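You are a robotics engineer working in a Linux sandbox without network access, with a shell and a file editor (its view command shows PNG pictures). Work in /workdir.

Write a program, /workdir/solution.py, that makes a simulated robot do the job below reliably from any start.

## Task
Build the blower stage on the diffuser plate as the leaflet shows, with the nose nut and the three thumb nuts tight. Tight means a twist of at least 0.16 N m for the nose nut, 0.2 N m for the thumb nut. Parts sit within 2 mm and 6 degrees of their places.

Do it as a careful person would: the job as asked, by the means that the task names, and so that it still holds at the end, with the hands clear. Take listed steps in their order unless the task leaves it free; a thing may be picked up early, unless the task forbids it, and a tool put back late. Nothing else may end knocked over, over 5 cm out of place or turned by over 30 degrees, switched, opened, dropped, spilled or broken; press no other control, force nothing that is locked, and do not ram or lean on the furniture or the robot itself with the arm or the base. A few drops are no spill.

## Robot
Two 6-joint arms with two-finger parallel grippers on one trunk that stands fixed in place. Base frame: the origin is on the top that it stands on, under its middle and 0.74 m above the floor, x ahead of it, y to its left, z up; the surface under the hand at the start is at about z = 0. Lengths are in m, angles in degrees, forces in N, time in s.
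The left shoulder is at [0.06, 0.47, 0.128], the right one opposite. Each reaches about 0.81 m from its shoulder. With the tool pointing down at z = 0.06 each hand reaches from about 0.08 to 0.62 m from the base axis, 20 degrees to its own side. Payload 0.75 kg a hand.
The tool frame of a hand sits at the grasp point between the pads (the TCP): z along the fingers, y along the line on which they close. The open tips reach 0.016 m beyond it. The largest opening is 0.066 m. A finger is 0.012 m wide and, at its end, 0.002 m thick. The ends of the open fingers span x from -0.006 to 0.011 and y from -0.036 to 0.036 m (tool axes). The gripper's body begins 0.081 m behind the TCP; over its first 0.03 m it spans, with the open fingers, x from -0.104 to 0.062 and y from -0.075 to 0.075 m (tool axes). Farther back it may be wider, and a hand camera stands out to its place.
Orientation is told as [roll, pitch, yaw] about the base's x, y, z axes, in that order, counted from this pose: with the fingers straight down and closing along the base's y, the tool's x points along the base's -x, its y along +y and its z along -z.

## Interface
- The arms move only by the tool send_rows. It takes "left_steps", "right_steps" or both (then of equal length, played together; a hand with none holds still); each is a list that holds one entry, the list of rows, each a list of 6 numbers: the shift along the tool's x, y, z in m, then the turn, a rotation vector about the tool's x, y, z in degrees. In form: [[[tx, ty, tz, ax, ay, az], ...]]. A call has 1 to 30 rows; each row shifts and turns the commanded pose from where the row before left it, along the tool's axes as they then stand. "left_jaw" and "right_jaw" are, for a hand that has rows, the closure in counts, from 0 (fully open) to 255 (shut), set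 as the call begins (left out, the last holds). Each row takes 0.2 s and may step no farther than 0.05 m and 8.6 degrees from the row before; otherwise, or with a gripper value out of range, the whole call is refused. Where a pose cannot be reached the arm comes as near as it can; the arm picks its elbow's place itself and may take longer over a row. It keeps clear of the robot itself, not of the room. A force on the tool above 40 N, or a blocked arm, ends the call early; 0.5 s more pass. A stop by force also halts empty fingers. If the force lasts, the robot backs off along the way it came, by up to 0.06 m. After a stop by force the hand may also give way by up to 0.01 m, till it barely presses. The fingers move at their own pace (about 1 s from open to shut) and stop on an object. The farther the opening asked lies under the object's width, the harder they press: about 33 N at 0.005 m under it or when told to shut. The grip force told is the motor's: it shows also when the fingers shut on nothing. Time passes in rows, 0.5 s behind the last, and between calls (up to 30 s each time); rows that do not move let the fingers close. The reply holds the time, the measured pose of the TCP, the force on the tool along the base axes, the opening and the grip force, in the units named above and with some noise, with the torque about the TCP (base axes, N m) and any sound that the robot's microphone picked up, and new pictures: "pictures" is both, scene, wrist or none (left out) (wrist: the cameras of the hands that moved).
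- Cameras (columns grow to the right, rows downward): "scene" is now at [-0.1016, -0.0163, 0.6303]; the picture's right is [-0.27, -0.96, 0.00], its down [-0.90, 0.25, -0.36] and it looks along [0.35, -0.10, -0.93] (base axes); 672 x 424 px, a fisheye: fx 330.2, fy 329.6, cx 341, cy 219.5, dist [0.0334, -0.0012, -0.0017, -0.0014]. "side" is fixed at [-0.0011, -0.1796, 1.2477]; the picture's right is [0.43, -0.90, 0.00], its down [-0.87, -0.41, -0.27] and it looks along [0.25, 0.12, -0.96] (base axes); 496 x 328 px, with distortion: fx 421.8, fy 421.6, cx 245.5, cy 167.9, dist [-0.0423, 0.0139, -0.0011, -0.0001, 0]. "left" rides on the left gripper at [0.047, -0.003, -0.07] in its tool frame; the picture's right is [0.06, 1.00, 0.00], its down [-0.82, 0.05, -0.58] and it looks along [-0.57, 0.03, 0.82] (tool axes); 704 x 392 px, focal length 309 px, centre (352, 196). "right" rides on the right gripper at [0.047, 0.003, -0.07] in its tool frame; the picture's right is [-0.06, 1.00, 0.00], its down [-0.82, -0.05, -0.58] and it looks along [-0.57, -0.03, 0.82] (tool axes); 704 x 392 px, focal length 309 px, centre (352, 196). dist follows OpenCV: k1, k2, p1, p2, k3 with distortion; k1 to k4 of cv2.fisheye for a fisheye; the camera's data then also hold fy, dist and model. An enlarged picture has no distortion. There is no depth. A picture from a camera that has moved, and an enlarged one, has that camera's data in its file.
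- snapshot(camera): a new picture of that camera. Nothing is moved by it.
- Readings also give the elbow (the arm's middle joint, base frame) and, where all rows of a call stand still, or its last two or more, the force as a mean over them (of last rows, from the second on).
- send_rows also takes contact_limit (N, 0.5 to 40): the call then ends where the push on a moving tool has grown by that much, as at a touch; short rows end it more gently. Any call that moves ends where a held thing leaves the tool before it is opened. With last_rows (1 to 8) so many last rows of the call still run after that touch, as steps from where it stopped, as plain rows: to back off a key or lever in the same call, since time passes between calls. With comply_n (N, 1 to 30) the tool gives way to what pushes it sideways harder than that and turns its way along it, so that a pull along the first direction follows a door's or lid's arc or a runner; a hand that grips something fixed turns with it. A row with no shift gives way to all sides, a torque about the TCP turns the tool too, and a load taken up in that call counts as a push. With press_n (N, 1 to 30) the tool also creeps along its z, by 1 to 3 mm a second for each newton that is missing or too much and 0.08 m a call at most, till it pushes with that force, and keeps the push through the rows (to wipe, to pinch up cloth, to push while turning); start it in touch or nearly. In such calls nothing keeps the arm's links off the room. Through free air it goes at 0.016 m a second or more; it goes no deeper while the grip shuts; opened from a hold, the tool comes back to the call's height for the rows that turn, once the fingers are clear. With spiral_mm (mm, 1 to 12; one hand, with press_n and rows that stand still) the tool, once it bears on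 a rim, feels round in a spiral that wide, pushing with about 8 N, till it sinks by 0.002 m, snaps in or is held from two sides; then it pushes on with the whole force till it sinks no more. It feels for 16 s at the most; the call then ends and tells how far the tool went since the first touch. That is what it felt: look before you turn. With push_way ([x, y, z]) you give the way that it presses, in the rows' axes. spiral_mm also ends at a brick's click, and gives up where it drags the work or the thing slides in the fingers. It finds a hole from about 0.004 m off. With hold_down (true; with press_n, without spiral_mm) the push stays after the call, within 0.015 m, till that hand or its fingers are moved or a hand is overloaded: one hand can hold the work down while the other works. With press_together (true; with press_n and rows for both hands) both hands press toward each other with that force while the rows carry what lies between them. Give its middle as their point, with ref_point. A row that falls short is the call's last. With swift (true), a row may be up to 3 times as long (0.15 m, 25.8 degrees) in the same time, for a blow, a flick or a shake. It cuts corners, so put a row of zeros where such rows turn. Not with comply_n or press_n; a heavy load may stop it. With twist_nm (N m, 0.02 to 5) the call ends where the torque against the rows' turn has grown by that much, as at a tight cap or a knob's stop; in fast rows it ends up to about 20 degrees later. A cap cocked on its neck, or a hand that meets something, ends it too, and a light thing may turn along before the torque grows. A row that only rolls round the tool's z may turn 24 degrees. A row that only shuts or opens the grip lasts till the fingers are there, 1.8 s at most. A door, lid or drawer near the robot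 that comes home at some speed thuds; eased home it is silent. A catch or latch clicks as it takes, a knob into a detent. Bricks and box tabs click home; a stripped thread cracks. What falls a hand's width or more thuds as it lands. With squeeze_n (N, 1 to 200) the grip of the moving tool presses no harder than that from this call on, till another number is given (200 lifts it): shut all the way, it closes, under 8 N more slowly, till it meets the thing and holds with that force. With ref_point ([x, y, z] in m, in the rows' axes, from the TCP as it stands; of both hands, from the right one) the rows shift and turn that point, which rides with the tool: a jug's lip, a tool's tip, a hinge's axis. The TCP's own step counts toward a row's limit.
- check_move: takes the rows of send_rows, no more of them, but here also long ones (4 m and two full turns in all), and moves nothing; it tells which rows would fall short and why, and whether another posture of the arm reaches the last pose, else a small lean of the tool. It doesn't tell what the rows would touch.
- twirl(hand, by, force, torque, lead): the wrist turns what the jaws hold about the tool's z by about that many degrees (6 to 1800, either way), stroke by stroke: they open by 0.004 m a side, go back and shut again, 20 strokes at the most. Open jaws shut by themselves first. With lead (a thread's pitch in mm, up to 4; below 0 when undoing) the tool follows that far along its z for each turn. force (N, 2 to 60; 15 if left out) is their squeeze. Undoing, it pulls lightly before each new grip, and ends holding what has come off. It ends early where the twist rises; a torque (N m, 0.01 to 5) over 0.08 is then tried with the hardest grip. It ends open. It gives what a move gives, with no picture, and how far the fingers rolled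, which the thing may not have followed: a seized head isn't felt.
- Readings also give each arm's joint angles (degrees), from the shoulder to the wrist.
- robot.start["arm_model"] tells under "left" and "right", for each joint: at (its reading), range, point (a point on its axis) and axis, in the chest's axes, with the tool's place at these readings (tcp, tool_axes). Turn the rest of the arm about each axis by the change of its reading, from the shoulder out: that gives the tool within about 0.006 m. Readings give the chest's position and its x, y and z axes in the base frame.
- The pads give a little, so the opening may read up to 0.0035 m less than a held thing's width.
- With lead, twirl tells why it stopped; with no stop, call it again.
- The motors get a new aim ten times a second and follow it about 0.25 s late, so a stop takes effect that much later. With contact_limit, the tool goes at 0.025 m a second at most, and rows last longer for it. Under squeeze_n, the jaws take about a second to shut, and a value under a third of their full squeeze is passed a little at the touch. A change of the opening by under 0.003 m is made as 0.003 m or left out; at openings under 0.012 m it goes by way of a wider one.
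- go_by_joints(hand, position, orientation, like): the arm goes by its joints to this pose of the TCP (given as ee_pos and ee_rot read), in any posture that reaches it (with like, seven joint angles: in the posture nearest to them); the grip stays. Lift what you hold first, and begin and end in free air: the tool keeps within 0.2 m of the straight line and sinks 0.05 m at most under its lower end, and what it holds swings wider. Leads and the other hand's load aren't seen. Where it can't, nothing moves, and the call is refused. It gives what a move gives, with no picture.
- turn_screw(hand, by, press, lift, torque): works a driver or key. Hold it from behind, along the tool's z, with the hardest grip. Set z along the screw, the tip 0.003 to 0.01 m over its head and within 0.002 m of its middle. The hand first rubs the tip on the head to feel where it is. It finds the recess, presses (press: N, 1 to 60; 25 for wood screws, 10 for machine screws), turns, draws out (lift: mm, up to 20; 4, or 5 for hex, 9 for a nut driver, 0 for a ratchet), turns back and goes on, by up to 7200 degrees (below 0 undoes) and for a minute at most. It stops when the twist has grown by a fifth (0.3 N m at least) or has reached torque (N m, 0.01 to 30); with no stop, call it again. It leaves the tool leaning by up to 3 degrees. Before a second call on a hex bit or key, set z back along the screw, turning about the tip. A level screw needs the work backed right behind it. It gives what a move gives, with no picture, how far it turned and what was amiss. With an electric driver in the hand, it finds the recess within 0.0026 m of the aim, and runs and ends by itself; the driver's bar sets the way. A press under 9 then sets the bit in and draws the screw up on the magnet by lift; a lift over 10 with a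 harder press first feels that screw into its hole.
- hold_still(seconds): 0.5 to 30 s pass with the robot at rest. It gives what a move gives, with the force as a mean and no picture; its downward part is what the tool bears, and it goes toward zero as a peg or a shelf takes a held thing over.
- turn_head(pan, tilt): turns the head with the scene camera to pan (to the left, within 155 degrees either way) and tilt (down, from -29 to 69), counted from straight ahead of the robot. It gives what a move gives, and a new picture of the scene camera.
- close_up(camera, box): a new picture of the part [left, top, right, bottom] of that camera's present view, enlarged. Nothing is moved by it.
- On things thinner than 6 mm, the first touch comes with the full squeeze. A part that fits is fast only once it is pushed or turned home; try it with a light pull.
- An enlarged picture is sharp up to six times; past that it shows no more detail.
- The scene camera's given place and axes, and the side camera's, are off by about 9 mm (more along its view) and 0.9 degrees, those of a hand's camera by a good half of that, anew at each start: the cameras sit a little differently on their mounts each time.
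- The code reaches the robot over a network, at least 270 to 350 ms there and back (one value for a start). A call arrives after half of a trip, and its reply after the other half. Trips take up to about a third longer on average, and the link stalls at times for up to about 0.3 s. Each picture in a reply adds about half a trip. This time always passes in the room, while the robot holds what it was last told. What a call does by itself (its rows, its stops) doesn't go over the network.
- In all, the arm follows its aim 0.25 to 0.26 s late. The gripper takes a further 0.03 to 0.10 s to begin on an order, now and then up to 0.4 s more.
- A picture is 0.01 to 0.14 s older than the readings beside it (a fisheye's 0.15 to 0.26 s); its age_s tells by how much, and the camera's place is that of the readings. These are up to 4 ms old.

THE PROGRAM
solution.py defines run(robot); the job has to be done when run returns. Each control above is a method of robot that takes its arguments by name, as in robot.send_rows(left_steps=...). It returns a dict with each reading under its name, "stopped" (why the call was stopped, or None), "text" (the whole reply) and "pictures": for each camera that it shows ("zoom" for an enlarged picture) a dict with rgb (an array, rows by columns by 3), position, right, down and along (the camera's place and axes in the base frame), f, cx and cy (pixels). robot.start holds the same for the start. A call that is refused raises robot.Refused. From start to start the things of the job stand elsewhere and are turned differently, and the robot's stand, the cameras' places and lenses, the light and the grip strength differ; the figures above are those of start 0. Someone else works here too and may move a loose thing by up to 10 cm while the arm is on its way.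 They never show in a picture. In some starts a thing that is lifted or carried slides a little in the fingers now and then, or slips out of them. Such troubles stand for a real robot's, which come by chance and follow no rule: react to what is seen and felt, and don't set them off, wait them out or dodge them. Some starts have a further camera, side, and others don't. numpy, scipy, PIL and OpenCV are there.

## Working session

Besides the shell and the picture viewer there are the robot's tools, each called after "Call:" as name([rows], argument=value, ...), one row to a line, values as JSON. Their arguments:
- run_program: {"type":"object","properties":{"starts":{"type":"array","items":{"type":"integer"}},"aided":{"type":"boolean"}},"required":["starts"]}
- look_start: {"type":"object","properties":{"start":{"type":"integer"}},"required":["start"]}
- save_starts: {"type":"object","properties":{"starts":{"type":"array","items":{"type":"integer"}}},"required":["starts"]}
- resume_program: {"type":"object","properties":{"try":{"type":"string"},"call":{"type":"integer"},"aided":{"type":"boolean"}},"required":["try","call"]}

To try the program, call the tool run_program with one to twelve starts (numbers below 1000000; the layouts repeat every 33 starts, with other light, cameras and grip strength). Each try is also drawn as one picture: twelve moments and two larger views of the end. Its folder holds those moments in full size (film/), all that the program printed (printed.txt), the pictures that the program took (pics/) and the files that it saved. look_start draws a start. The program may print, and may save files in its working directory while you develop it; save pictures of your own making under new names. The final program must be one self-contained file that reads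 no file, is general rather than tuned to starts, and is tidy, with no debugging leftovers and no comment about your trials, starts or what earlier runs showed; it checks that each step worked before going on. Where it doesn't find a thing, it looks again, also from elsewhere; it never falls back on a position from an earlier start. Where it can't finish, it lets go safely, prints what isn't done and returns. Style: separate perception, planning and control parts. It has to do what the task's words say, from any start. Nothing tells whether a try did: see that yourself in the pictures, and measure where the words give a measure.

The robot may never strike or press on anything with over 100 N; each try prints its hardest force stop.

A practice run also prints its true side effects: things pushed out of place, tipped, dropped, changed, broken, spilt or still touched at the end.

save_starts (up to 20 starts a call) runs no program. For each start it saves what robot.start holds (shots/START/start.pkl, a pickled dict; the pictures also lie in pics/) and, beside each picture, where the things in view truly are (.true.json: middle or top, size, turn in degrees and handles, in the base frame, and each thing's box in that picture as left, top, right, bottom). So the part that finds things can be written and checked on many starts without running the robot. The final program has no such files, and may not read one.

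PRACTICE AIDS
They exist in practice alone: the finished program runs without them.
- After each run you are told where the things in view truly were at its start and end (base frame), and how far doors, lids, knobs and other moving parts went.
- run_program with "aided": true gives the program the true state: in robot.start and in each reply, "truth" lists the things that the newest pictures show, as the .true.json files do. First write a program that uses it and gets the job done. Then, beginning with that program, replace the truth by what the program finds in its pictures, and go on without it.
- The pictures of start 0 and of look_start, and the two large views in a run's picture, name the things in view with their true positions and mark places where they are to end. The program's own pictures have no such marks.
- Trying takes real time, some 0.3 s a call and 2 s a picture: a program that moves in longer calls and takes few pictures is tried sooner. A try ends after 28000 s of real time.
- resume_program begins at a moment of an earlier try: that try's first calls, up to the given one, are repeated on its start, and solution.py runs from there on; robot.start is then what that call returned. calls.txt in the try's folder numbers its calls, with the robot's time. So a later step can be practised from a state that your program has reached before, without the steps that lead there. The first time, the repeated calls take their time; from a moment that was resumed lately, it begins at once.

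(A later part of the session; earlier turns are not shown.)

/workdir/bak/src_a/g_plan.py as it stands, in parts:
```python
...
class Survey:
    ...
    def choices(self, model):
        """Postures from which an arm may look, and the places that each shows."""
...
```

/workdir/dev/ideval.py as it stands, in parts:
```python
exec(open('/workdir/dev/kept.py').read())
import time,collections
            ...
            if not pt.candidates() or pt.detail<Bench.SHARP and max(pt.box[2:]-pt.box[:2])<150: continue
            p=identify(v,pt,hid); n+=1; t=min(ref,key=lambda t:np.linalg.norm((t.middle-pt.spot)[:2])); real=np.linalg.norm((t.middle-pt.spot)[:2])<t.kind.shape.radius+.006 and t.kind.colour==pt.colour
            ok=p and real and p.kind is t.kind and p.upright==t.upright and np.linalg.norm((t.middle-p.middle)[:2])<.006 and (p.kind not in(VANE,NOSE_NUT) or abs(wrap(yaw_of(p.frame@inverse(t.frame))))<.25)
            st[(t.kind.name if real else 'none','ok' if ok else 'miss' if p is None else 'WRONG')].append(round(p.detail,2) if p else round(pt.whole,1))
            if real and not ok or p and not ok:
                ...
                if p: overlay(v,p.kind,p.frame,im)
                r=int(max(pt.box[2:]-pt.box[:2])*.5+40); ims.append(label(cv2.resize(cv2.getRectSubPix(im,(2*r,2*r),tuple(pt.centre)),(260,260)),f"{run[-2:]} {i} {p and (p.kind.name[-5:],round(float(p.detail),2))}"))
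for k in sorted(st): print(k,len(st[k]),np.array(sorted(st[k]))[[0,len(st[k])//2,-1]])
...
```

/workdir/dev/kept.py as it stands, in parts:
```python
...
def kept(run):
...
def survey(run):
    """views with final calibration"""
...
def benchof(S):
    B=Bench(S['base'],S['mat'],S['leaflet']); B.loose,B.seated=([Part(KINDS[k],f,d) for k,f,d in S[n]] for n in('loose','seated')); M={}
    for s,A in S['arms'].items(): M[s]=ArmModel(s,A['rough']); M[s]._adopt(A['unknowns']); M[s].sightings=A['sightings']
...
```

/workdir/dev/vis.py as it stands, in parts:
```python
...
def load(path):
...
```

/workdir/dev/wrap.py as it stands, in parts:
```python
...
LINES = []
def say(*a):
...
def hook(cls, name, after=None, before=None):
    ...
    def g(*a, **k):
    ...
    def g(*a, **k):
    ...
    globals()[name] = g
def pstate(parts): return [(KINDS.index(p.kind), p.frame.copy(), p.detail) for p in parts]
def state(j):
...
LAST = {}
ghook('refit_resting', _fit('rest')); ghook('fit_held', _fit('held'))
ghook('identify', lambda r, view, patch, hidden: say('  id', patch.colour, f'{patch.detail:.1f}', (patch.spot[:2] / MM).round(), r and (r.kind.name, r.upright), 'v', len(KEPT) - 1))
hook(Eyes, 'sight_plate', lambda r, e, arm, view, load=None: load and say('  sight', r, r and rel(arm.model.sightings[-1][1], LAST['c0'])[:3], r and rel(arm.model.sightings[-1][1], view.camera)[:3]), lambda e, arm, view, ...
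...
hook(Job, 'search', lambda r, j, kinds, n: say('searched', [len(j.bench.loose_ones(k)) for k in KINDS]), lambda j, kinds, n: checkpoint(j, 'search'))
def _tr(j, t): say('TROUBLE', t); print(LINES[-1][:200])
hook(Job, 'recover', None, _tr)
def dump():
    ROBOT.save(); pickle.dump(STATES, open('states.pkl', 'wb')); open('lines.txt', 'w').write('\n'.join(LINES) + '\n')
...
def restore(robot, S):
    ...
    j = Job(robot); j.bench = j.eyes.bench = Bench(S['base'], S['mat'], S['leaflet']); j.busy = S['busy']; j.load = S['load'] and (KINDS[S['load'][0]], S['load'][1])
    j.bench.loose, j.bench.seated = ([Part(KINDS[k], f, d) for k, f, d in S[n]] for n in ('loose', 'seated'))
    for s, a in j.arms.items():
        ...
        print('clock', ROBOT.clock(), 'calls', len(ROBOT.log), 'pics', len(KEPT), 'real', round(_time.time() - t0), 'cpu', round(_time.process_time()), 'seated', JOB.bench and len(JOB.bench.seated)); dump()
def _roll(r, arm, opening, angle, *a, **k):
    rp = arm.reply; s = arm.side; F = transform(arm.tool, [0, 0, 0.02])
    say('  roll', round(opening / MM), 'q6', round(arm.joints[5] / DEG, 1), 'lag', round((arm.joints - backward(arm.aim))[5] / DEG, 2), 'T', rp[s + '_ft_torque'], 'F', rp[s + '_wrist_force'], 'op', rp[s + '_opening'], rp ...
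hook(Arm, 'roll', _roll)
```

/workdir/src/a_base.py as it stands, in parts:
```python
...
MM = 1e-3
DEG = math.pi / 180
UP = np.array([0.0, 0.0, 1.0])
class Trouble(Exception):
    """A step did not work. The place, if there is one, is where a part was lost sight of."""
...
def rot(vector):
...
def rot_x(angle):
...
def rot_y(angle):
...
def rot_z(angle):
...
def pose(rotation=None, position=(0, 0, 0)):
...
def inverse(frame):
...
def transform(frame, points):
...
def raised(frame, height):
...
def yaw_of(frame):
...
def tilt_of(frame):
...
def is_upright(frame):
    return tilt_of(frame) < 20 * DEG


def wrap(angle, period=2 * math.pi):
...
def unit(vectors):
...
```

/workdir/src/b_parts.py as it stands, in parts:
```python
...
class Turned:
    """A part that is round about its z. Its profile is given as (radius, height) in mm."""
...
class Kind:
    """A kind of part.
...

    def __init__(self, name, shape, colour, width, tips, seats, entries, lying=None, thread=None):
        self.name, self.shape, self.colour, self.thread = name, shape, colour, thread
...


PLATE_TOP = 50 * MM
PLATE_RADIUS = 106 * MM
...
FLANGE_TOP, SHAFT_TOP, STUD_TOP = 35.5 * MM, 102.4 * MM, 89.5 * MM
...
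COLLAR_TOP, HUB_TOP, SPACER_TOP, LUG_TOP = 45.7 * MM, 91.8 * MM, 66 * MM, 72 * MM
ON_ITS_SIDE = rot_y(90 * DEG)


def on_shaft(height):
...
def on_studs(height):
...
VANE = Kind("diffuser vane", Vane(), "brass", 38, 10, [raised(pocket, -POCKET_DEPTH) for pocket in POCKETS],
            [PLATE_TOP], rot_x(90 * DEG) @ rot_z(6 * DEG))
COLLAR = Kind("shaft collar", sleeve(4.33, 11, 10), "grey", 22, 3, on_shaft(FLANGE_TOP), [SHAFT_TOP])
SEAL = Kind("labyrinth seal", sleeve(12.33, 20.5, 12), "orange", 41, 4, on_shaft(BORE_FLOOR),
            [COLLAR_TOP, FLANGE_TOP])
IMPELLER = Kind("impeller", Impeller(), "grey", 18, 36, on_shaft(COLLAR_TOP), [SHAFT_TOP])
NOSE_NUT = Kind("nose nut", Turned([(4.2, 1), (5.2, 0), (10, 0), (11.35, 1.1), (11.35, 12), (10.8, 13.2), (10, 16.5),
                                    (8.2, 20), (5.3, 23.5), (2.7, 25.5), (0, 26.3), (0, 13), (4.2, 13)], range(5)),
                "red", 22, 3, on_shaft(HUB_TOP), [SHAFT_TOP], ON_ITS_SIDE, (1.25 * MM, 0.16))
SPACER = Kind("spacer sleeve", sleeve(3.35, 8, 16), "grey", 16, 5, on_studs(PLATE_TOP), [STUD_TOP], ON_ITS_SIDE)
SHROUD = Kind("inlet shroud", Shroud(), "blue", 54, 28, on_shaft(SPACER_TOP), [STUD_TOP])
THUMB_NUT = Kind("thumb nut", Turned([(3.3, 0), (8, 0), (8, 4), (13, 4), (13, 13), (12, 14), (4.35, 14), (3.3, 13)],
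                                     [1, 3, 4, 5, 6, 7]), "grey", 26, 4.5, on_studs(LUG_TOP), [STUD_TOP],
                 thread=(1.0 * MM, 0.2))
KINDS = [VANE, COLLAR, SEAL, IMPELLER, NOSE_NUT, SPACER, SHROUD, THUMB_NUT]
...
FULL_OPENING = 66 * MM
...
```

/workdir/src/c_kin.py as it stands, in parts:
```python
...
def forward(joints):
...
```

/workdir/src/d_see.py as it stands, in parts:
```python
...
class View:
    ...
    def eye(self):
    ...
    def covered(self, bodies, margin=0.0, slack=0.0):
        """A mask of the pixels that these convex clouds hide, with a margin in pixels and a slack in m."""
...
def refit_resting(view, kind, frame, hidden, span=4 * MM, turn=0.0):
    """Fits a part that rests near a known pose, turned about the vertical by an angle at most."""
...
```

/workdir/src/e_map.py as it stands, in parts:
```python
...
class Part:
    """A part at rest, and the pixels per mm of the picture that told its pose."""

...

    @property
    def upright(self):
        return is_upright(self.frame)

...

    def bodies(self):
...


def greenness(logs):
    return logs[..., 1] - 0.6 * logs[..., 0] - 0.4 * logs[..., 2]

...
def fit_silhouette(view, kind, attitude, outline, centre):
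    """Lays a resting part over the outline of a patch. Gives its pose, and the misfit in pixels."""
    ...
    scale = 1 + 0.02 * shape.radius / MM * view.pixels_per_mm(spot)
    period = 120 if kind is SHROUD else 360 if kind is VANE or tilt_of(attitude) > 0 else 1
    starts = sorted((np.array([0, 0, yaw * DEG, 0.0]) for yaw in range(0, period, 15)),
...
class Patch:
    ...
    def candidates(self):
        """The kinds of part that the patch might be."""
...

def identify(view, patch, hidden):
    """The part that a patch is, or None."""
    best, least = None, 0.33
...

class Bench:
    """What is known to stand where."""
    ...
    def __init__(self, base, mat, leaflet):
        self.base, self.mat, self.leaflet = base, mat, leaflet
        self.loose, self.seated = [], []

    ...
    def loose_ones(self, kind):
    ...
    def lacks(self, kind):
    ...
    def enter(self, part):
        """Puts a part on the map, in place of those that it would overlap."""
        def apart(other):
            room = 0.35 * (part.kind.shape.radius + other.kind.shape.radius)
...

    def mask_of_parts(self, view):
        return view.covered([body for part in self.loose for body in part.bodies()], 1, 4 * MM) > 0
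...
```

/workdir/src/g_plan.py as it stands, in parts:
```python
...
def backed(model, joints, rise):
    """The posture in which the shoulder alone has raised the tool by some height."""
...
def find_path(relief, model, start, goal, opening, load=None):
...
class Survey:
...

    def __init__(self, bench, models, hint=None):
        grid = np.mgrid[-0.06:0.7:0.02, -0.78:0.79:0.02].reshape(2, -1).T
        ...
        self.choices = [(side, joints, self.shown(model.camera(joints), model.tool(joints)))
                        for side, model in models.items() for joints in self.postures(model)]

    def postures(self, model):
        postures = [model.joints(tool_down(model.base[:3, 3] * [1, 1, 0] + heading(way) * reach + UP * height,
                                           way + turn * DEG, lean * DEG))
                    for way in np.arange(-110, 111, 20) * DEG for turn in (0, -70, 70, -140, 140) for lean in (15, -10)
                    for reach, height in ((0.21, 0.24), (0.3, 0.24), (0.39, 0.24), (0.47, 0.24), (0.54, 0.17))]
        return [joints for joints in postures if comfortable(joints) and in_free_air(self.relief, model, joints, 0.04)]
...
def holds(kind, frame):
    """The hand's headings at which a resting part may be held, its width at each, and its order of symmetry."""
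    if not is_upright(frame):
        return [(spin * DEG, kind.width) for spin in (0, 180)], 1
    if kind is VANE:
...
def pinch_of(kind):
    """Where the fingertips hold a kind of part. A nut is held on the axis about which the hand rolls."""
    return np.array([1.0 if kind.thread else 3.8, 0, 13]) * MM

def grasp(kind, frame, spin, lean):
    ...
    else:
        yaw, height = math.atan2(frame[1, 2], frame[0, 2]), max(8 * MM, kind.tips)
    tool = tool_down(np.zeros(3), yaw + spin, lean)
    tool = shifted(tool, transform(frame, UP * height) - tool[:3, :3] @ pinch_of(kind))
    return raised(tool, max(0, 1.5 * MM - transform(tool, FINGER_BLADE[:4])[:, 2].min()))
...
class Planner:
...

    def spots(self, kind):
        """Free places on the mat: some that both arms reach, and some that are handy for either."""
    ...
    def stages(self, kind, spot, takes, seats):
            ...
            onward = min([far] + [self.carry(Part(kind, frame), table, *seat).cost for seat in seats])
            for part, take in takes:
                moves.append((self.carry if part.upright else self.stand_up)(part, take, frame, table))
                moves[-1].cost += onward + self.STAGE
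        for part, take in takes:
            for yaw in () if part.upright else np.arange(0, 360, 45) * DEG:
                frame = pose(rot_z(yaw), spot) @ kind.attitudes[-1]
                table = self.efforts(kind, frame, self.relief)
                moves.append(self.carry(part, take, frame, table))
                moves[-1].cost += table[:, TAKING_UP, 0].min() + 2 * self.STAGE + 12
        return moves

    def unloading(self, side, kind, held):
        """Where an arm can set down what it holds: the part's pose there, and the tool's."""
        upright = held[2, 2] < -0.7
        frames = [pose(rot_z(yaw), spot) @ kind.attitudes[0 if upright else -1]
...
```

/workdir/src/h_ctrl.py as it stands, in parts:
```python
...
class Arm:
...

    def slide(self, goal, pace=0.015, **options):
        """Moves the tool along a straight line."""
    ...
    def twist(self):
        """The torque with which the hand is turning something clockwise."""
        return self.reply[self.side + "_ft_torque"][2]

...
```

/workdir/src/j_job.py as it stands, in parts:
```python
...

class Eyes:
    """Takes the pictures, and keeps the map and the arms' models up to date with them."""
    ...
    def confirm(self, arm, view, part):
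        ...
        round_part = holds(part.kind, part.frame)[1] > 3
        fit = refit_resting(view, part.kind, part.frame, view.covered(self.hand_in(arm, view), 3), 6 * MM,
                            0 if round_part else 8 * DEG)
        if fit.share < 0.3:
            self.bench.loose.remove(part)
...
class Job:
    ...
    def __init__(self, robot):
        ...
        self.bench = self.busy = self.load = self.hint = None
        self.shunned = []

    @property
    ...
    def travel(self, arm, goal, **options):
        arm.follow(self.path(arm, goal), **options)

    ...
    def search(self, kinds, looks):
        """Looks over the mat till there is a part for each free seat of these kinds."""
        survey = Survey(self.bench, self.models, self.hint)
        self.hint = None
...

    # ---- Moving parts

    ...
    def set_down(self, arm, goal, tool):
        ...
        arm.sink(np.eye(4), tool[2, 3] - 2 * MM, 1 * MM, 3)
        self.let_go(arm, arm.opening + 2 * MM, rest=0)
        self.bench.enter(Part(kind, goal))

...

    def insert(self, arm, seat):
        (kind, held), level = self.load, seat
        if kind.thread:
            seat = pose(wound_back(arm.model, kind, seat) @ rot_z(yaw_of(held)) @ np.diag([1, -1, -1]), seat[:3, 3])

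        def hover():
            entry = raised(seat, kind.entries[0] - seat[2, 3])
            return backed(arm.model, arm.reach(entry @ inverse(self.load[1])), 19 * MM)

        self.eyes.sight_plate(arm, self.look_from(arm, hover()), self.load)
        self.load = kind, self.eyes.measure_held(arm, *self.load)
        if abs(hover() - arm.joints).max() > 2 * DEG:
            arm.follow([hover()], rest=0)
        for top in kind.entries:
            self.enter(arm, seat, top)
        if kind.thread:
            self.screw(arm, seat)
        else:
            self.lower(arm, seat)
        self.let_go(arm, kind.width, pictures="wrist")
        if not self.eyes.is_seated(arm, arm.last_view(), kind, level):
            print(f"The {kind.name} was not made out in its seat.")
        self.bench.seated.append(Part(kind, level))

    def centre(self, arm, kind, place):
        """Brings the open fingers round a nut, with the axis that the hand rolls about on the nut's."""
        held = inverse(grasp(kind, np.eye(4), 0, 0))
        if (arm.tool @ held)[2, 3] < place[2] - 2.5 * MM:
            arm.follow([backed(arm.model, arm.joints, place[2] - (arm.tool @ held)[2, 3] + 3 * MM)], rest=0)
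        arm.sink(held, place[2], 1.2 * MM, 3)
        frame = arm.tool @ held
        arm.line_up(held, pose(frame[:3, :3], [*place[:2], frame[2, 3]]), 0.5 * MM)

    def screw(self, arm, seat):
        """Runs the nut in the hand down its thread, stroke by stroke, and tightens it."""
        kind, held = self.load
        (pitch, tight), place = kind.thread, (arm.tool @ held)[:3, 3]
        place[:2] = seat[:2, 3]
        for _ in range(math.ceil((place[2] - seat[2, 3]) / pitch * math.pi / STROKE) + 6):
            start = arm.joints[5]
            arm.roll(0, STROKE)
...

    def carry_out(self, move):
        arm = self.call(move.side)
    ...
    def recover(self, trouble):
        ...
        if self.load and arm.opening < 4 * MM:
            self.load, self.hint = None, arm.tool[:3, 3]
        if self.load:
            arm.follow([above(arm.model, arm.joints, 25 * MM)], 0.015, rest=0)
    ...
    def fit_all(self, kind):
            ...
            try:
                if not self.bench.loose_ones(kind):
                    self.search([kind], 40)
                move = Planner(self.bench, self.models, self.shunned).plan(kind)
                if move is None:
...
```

```bash
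cd /workdir && cat > dev/ed.py <<'EOF'
def sub(f,a,b):
    f='/workdir/'+f; s=open(f).read(); assert s.count(a)==1,(f,s.count(a),a); open(f,'w').write(s.replace(a,b))
def cut(f,a,b,new):
    """replace from the start of a up to (not including) b"""
    f='/workdir/'+f; s=open(f).read(); assert s.count(a)==1,(f,s.count(a),a); i=s.index(a); j=s.index(b,i) if b else len(s); open(f,'w').write(s[:i]+new+s[j:])
EOF
python3 - <<'EOF'
exec(open('/workdir/dev/ed.py').read())
# ---- geometry and parts
sub('src/a_base.py','''    return tilt_of(frame) < 20 * DEG
''','''    return tilt_of(frame) < 45 * DEG


def is_lying(frame):
    return 45 * DEG <= tilt_of(frame) < 135 * DEG
''')
cut('src/b_parts.py','    def __init__(self, name, shape, colour','PLATE_TOP = 50','''    def __init__(self, name, shape, colour, width, tips, seats, entries, tipped=(), thread=None):
        self.name, self.shape, self.colour, self.thread = name, shape, colour, thread
        self.width, self.tips = width * MM, tips * MM
        self.seats, self.entries = seats, entries
        self.attitudes = [pose(turn, -UP * (shape.hull @ turn[2]).min()) for turn in (np.eye(3), *tipped)]

    def at_rest(self, frame):
        """Where a part comes to rest if it is let go at a pose: it tips about its lowest point."""
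        up = max((frame[:3, :3] @ attitude[2, :3] for attitude in self.attitudes), key=lambda way: way[2])
        if is_lying(frame) and isinstance(self.shape, Turned):
            up = unit(UP - frame[:3, 2] * frame[2, 2])
        corners = transform(frame, self.shape.hull)
        foot = corners[corners[:, 2].argmin()]
        axis = np.cross(up, UP)
        frame = pose(rot(unit(axis) * math.asin(np.linalg.norm(axis))), foot) @ pose(None, -foot) @ frame
        return raised(frame, -transform(frame, self.shape.hull)[:, 2].min())


''')
sub('src/b_parts.py','ON_ITS_SIDE = rot_y(90 * DEG)\n','ON_ITS_SIDE, UPSIDE_DOWN = rot_y(90 * DEG), rot_y(180 * DEG)\nTHREAD_TURNS = 6\n')
sub('src/b_parts.py','[PLATE_TOP], rot_x(90 * DEG) @ rot_z(6 * DEG))','[PLATE_TOP], [rot_x(90 * DEG) @ rot_z(6 * DEG)])')
sub('src/b_parts.py','on_shaft(FLANGE_TOP), [SHAFT_TOP])','on_shaft(FLANGE_TOP), [SHAFT_TOP], [ON_ITS_SIDE])')
sub('src/b_parts.py','[COLLAR_TOP, FLANGE_TOP])','[COLLAR_TOP, FLANGE_TOP], [ON_ITS_SIDE])')
sub('src/b_parts.py','[SHAFT_TOP], ON_ITS_SIDE, (1.25','[SHAFT_TOP], [ON_ITS_SIDE], (1.25')
sub('src/b_parts.py','[STUD_TOP], ON_ITS_SIDE)','[STUD_TOP], [ON_ITS_SIDE])')
cut('src/b_parts.py','THUMB_NUT = Kind','KINDS = ','''THUMB_NUT = Kind("thumb nut", Turned([(3.3, 0), (8, 0), (8, 5), (13, 5), (13, 14), (12, 15), (4.35, 15), (3.3, 14)],
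                                     [0, 1, 3, 4, 5, 6, 7]), "grey", 26, 5, on_studs(LUG_TOP), [STUD_TOP],
                 [ON_ITS_SIDE, UPSIDE_DOWN], (1.0 * MM, 0.2))
''')
# ---- map
cut('src/e_map.py','    """A part at rest, and','    @property\n    def upright','''    """A part at rest."""

    def __init__(self, kind, frame):
        self.kind, self.frame = kind, frame

''')
sub('src/e_map.py','''def greenness''','''def footprints_overlap(first, second):
    outlines = [cv2.convexHull(np.float32(np.vstack(part.bodies())[:, :2] / MM)) for part in (first, second)]
    return cv2.intersectConvexConvex(*outlines)[0] > 0.2 * min(map(cv2.contourArea, outlines))


def greenness''')
sub('src/e_map.py','or tilt_of(attitude) > 0 else 1','or is_lying(attitude) else 1')
cut('src/e_map.py','def identify(','class Bench','''def identify(view, patch, hidden, tumbled):
    """The part that a patch is, or None. Parts are expected upright, unless their kind is among the tumbled."""
    best, least = None, 0.33
    for kind in patch.candidates():
        for attitude in kind.attitudes:
            frame, misfit = fit_silhouette(view, kind, attitude, patch.outline, patch.centre)
            if misfit < 1.9:
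                turn = 5 * DEG if patch.colour in ("brass", "red", "blue") or is_lying(attitude) else 0
                fit = refit_resting(view, kind, frame, hidden, 9 * MM, turn)
                score = fit.share - 0.1 * misfit - 0.2 * (not is_upright(attitude) and kind not in tumbled)
                if score > least:
                    best, least = Part(kind, fit.frame), score
    return best


''')
sub('src/e_map.py','self.loose, self.seated = [], []','self.loose, self.seated, self.tumbled = [], [], {NOSE_NUT}')
cut('src/e_map.py','        def apart(other):','    def mask_of_parts','''        self.loose = [other for other in self.loose if not footprints_overlap(part, other)] + [part]

''')
sub('src/e_map.py','identify(view, patch, hidden):\n                self.enter','identify(view, patch, hidden, self.tumbled):\n                self.enter')
# ---- planning
sub('src/g_plan.py','''    if not is_upright(frame):
        return [(spin * DEG, kind.width) for spin in (0, 180)], 1''','''    if is_lying(frame):
        return [(spin * DEG, kind.width) for spin in (0, 180)], 1''')
sub('src/g_plan.py','[1.0 if kind.thread else 3.8, 0, 13]','[2.0 if kind.thread else 3.8, 0, 13]')
sub('src/g_plan.py','''    else:
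        yaw, height = math.atan2(frame[1, 2], frame[0, 2]), max(8 * MM, kind.tips)
''','''    elif is_lying(frame):
        yaw, height = math.atan2(frame[1, 2], frame[0, 2]), max(8 * MM, kind.tips + 4 * MM * bool(kind.thread))
    else:
        yaw, height = yaw_of(frame), kind.shape.height - 6 * MM
''')
sub('src/g_plan.py','''    def spots(self, kind):''','''    def lay_down(self, part, take, goal, put):
        """The cheapest move that takes a part that is upside down, and lays it on its side."""
        total = take[:, TAKING_UP] + put[:, None, STANDING_UP, :1]
        side, lean, hold = np.unravel_index(total.argmin(), total.shape)
        return Move(total.min() + 1 - lean, list(self.models)[side], part, holds(part.kind, part.frame)[0][hold],
                    LEANS[TAKING_UP][lean], goal, grasp(part.kind, goal, 0, LEANS[STANDING_UP]))

    def spots(self, kind):''')
cut('src/g_plan.py','''            for part, take in takes:
                moves.append((self.carry''','    def unloading','''            for part, take in takes:
                if part.upright or is_lying(part.frame):
                    moves.append((self.carry if part.upright else self.stand_up)(part, take, frame, table))
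                    moves[-1].cost += onward + self.STAGE
        for part, take in takes:
            for yaw in () if part.upright else np.arange(0, 360, 45) * DEG:
                frame = pose(rot_z(yaw), spot) @ kind.attitudes[1]
                table = self.efforts(kind, frame, self.relief)
                moves.append((self.carry if is_lying(part.frame) else self.lay_down)(part, take, frame, table))
                moves[-1].cost += table[:, TAKING_UP, 0].min() + 2 * self.STAGE + 12
        return moves

''')
cut('src/g_plan.py','        upright = held[2, 2] < -0.7',None,'''        choices = []
        for spot in self.spots(kind):
            for attitude in kind.attitudes:
                for yaw in np.arange(0, 360, 30) * DEG:
                    frame = pose(rot_z(yaw), spot) @ attitude
                    tool = frame @ inverse(held)
                    choices.append((self.effort(side, self.relief, tool, kind.width) + 10 * tool[2, 2], frame, tool))
        return min(choices, key=lambda choice: choice[0])[1:]
''')
sub('src/g_plan.py','def __init__(self, bench, models, hint=None):','def __init__(self, bench, models, hint, phase):')
sub('src/g_plan.py','for joints in self.postures(model)]','for joints in self.postures(model, phase)]')
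sub('src/g_plan.py','def postures(self, model):','def postures(self, model, phase):')
sub('src/g_plan.py','''                    for way in np.arange(-110, 111, 20) * DEG for turn in (0, -70, 70, -140, 140) for lean in (15, -10)
''','''                    for way in (np.arange(-110, 111, 20) + wrap(phase, 20)) * DEG
                    for turn in np.arange(-140, 141, 70) + wrap(4 * phase, 50) for lean in (15, -10)
''')
# ---- control
sub('src/h_ctrl.py','''    def slide(self, goal''','''    def holds_fast(self):
        """Tells by a light pull whether what the fingers hold is fast."""
        self.relax()
        height, command = self.tool[2, 3], self.resting()
        command[1] = self.joints[1] - trail(self.joints, -np.ones(6))[1] - 8 * self.lever() / SHOULDER_STIFFNESS
        self.command([command], rest=1)
        rise = self.tool[2, 3] - height
        self.relax()
        return rise < 2.2 * MM

    def slide(self, goal''')
sub('src/h_ctrl.py','''        return self.reply[self.side + "_ft_torque"][2]''','''        return -np.dot(self.reply[self.side + "_ft_torque"], forward(self.joints)[:3, 2])''')
cut('src/j_job.py','        fit = refit_resting(view, part.kind, part.frame, view.covered','        if fit.share < 0.3:','''        hidden = view.covered(self.hand_in(arm, view), 3)
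        fit = max((refit_resting(view, part.kind, part.frame, hidden, span, 0 if round_part else 8 * DEG)
                   for span in (5 * MM, 13 * MM)), key=lambda fit: fit.share)
''')
sub('src/j_job.py','        self.shunned = []\n','        self.shunned, self.searches = [], 0\n')
cut('src/j_job.py','        survey = Survey(self.bench','    # ---- Moving parts','''        survey = Survey(self.bench, self.models, self.hint, 7 * self.searches)
        self.hint, self.searches = None, self.searches + 1
        for _ in range(looks):
            if not any(self.bench.lacks(kind) for kind in kinds):
                return
            side, joints = survey.next_look(self.busy)
            arm = self.call(side)
            if arm.opening < FULL_OPENING - 3 * MM:
                arm.jaws(FULL_OPENING)
            if find_path(survey.relief, arm.model, arm.joints, joints, FULL_OPENING):
                view = self.look_from(arm, joints)
                survey.note(view, arm.tool, self.eyes.scan(arm, view))

''')
sub('src/j_job.py','''        arm.follow(self.path(arm, goal), **options)''','''        arm.follow(self.path(arm, goal), 0.03 if self.load else 0.04, **options)''')
sub('src/j_job.py','''        self.let_go(arm, arm.opening + 2 * MM, rest=0)
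        self.bench.enter(Part(kind, goal))''','''        part = Part(kind, kind.at_rest(arm.tool @ held))
        self.let_go(arm, arm.opening + 2 * MM, rest=0)
        self.bench.enter(part)''')
cut('src/j_job.py','    def insert(self, arm, seat):','    def carry_out','''    def insert(self, arm, seat):
        (kind, held), part = self.load, Part(self.load[0], seat)
        if kind.thread:
            seat = pose(wound_back(arm.model, kind, seat) @ rot_z(yaw_of(held)) @ np.diag([1, -1, -1]), seat[:3, 3])

        def hover():
            entry = raised(seat, kind.entries[0] - seat[2, 3])
            return backed(arm.model, arm.reach(entry @ inverse(self.load[1])), 19 * MM)

        self.eyes.sight_plate(arm, self.look_from(arm, hover()), self.load)
        self.load = kind, self.eyes.measure_held(arm, *self.load)
        if abs(hover() - arm.joints).max() > 2 * DEG:
            arm.follow([hover()], rest=0)
        if kind.thread:
            self.start_thread(arm, seat)
            self.screw(arm, kind, seat)
        else:
            for top in kind.entries:
                self.enter(arm, seat, top)
            self.lower(arm, seat)
        self.let_go(arm, kind.width, pictures="wrist")
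        if not self.eyes.is_seated(arm, arm.last_view(), kind, part.frame):
            print(f"The {kind.name} was not made out in its seat.")
        self.bench.seated.append(part)

    # ---- Nuts

    def start_thread(self, arm, seat):
        """Presses the nut in the hand onto its thread and gives it the first stroke, till it has caught."""
        kind = self.load[0]
        for _ in range(4):
            self.enter(arm, seat, kind.entries[0])
            arm.sink(self.load[1], seat[2, 3] + THREAD_TURNS * kind.thread[0] - 4 * MM, 0, 5)
            arm.roll(0, STROKE)
            if arm.holds_fast():
                self.load = None
                return
            arm.roll(0, -STROKE)
            arm.follow([backed(arm.model, arm.joints, kind.entries[0] + 14 * MM - (arm.tool @ self.load[1])[2, 3])])
            self.load = kind, self.eyes.measure_held(arm, *self.load)
        raise Trouble(f"the {kind.name} did not catch its thread")

    def regrip(self, arm, kind, place):
        """Opens the fingers, winds the hand back, and takes a nut with the hand's axis on the nut's."""
        arm.roll(kind.width + 9 * MM, -STROKE)
        held = inverse(grasp(kind, np.eye(4), 0, 0))
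        if (arm.tool @ held)[2, 3] < place[2] - 2.5 * MM:
            arm.follow([backed(arm.model, arm.joints, place[2] - (arm.tool @ held)[2, 3] + 3 * MM)], rest=0)
        arm.sink(held, place[2], 1.2 * MM, 3)
        frame = arm.tool @ held
        arm.line_up(held, pose(frame[:3, :3], [*place[:2], frame[2, 3]]), 0.6 * MM)

    def feel_round(self, arm, kind, place, twists):
        """Turns a nut by short steps and notes the twist after each, till it is tight or the fingers creep off it."""
        while arm.joints[5] < STROKE - 16 * DEG and not is_tight(kind, twists):
            bearing_on = sum(twist > 0.09 for twist in twists[-6:]) > 0
            arm.roll(0, arm.joints[5] + (6 if bearing_on else 16) * DEG)
            twists.append(arm.twist)
            if not -0.5 * MM < transform(inverse(arm.tool), place)[0] < 6 * MM:
                return

    def screw(self, arm, kind, seat):
        """Runs a nut that has caught down its thread by whole strokes, and feels its way through the last turn."""
        turns, twists = THREAD_TURNS - STROKE / math.pi, []
        for _ in range(22):
            place = seat[:3, 3] + UP * turns * kind.thread[0]
            try:
                self.regrip(arm, kind, place)
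                if turns > STROKE / math.pi + 0.5:
                    arm.roll(0, STROKE)
                else:
                    self.feel_round(arm, kind, place, twists)
            except Trouble:
                arm.jaws(kind.width + 20 * MM)
                turns = 0
                continue
            if abs(arm.opening - kind.width) > 4 * MM:
                raise Trouble(f"the {kind.name} is not between the fingers", place)
            if is_tight(kind, twists):
                return
            turns = max(0, turns - (arm.joints[5] + STROKE) / (2 * math.pi))
        raise Trouble(f"the {kind.name} did not get tight")

''')
sub('src/j_job.py','''class Eyes:''','''def is_tight(kind, twists):
    """Whether a nut has borne clearly more than its twist: by much at one reading, or by less at several."""
    return sum(max(0, twist - kind.thread[1] - 0.03) for twist in twists) > 0.11


class Eyes:''')
sub('src/j_job.py','''            self.load, self.hint = None, arm.tool[:3, 3]
''','''            self.bench.tumbled.add(self.load[0])
            self.load, self.hint = None, arm.tool[:3, 3]
''')
sub('src/j_job.py','''                if not self.bench.loose_ones(kind):
                    self.search([kind], 40)
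''','''                if self.hint is not None or not self.bench.loose_ones(kind):
                    self.search([kind], 12 if self.bench.loose_ones(kind) else 40)
''')
# dev
sub('dev/wrap.py','p.frame.copy(), p.detail)','p.frame.copy(), 0)')
sub('dev/wrap.py','Part(KINDS[k], f, d)','Part(KINDS[k], f)')
sub('dev/kept.py','Part(KINDS[k],f,d)','Part(KINDS[k],f)')
sub('dev/wrap.py','lambda r, view, patch, hidden: say','lambda r, view, patch, hidden, t: say')
sub('dev/wrap.py','(r.kind.name, r.upright)','(r.kind.name, round(tilt_of(r.frame) / DEG))')
sub('dev/wrap.py',"def _tr(j, t): say('TROUBLE', t); print(LINES[-1][:200])","""def _tr(j, t):
    say('TROUBLE', t); print(LINES[-1][:130]); LAST['n'] = LAST.get('n', 0) + 1 + 4 * ('was found that' in str(t))
    if LAST['n'] > globals().get('MAXTR', 99): raise SystemError('dev abort')""")
cut('dev/wrap.py','def _roll(r, arm',None,'''def _roll(r, arm, opening, angle, *a, **k):
    rp = arm.reply; s = arm.side; p = transform(inverse(arm.tool), [*LAST['goal'][:2, 3], arm.tool[2, 3] - .015]) / MM
    snd = [l for l in rp['text'].split('\\n') if not l.startswith(('left', 'right', 'chest', 'head', 'clock'))]
    t = f"{arm.joints[5] / DEG:.0f}:{arm.twist:.2f}:{p[0]:.1f}" + (str(snd) if snd else '')
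    if opening == 0 and LINES[-1].startswith('r') : LINES[-1] += ' ' + t
    elif opening == 0: LINES.append(f"r {rp['clock']:.0f} #{len(ROBOT.log) - 1} z{arm.tool[2, 3] / MM - 15.5:.1f} y{p[1]:.1f} tilt{180 - tilt_of(arm.tool) / DEG:.1f} op{arm.opening / MM:.1f} {rp[s + '_grasp_force']}N " + t)
    else: LINES[-1] = ' ' + LINES[-1]
hook(Arm, 'roll', _roll)
hook(Arm, 'holds_fast', lambda r, a: say('  fast', r, [round(x[2][a.side + '_ee_pos'][2] / MM, 1) for x in ROBOT.log[-4:]]))
''')
sub('dev/ideval.py','identify(v,pt,hid)','identify(v,pt,hid,{NOSE_NUT})')
sub('dev/ideval.py',"append(round(p.detail,2) if p else round(pt.whole,1))","append(round(pt.whole,1))")
sub('dev/ideval.py',"(p.kind.name[-5:],round(float(p.detail),2))","(p.kind.name[-5:],round(tilt_of(p.frame)/DEG))")
EOF
python3 dev/ideval.py 027_start13 027_start0 028_start3 028_start28 2>&1 | tail -22; python3 - <<'EOF'
exec(open('/workdir/dev/kept.py').read())
for kind in (NOSE_NUT,VANE,THUMB_NUT):
  for t in (0,23,70,100,165):
    f=pose(rot_z(.3)@(rot_x(t*DEG) if kind is VANE else rot_y(t*DEG))@rot_z(0 if kind is VANE else .7),[.1,.1,.02]); g=kind.at_rest(f); print(kind.name,t,round(tilt_of(g)/DEG,1),((g-f)[:3,3]/MM).round(1), (g[2,3]/MM).round(1))
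EOF
```

```text
('diffuser vane', 'ok') 48 [0.6 1.  1. ]
('impeller', 'ok') 6 [0.8 1.  1. ]
('inlet shroud', 'miss') 1 [0.7 0.7 0.7]
('inlet shroud', 'ok') 7 [0.7 0.9 1. ]
('labyrinth seal', 'ok') 5 [0.8 1.  1. ]
('none', 'miss') 14 [0.7 1.  1. ]
('nose nut', 'ok') 5 [1. 1. 1.]
('shaft collar', 'ok') 5 [0.6 1.  1. ]
('spacer sleeve', 'ok') 13 [0.7 1.  1. ]
('thumb nut', 'miss') 4 [1. 1. 1.]
('thumb nut', 'ok') 23 [0.6 1.  1. ]
0.20501852945517038
nose nut 0 0.0 [  0.   0. -20.] 0.0
nose nut 23 0.0 [ -0.8  -0.2 -20. ] 0.0
nose nut 70 90.0 [ 3.6  1.1 -8.7] 11.3
nose nut 100 90.0 [-2.1 -0.6 -8.7] 11.3
nose nut 165 90.0 [-19.    8.4  -8.6] 11.4
diffuser vane 0 0.0 [  0.   0. -20.] 0.0
diffuser vane 23 0.0 [ -0.1   0.4 -20. ] 0.0
diffuser vane 70 90.0 [  0.   -1.7 -16. ] 4.0
diffuser vane 100 90.0 [ -1.    0.9 -16. ] 4.0
diffuser vane 165 90.0 [ -7.5  17.4 -16. ] 4.0
thumb nut 0 0.0 [  0.   0. -20.] 0.0
thumb nut 23 0.0 [ -0.6  -0.2 -20. ] 0.0
thumb nut 70 90.0 [ 3.9  1.2 -7. ] 13.0
thumb nut 100 90.0 [-2.4 -0.7 -7. ] 13.0
thumb nut 165 180.0 [ 4.1  1.3 -5. ] 15.0
```

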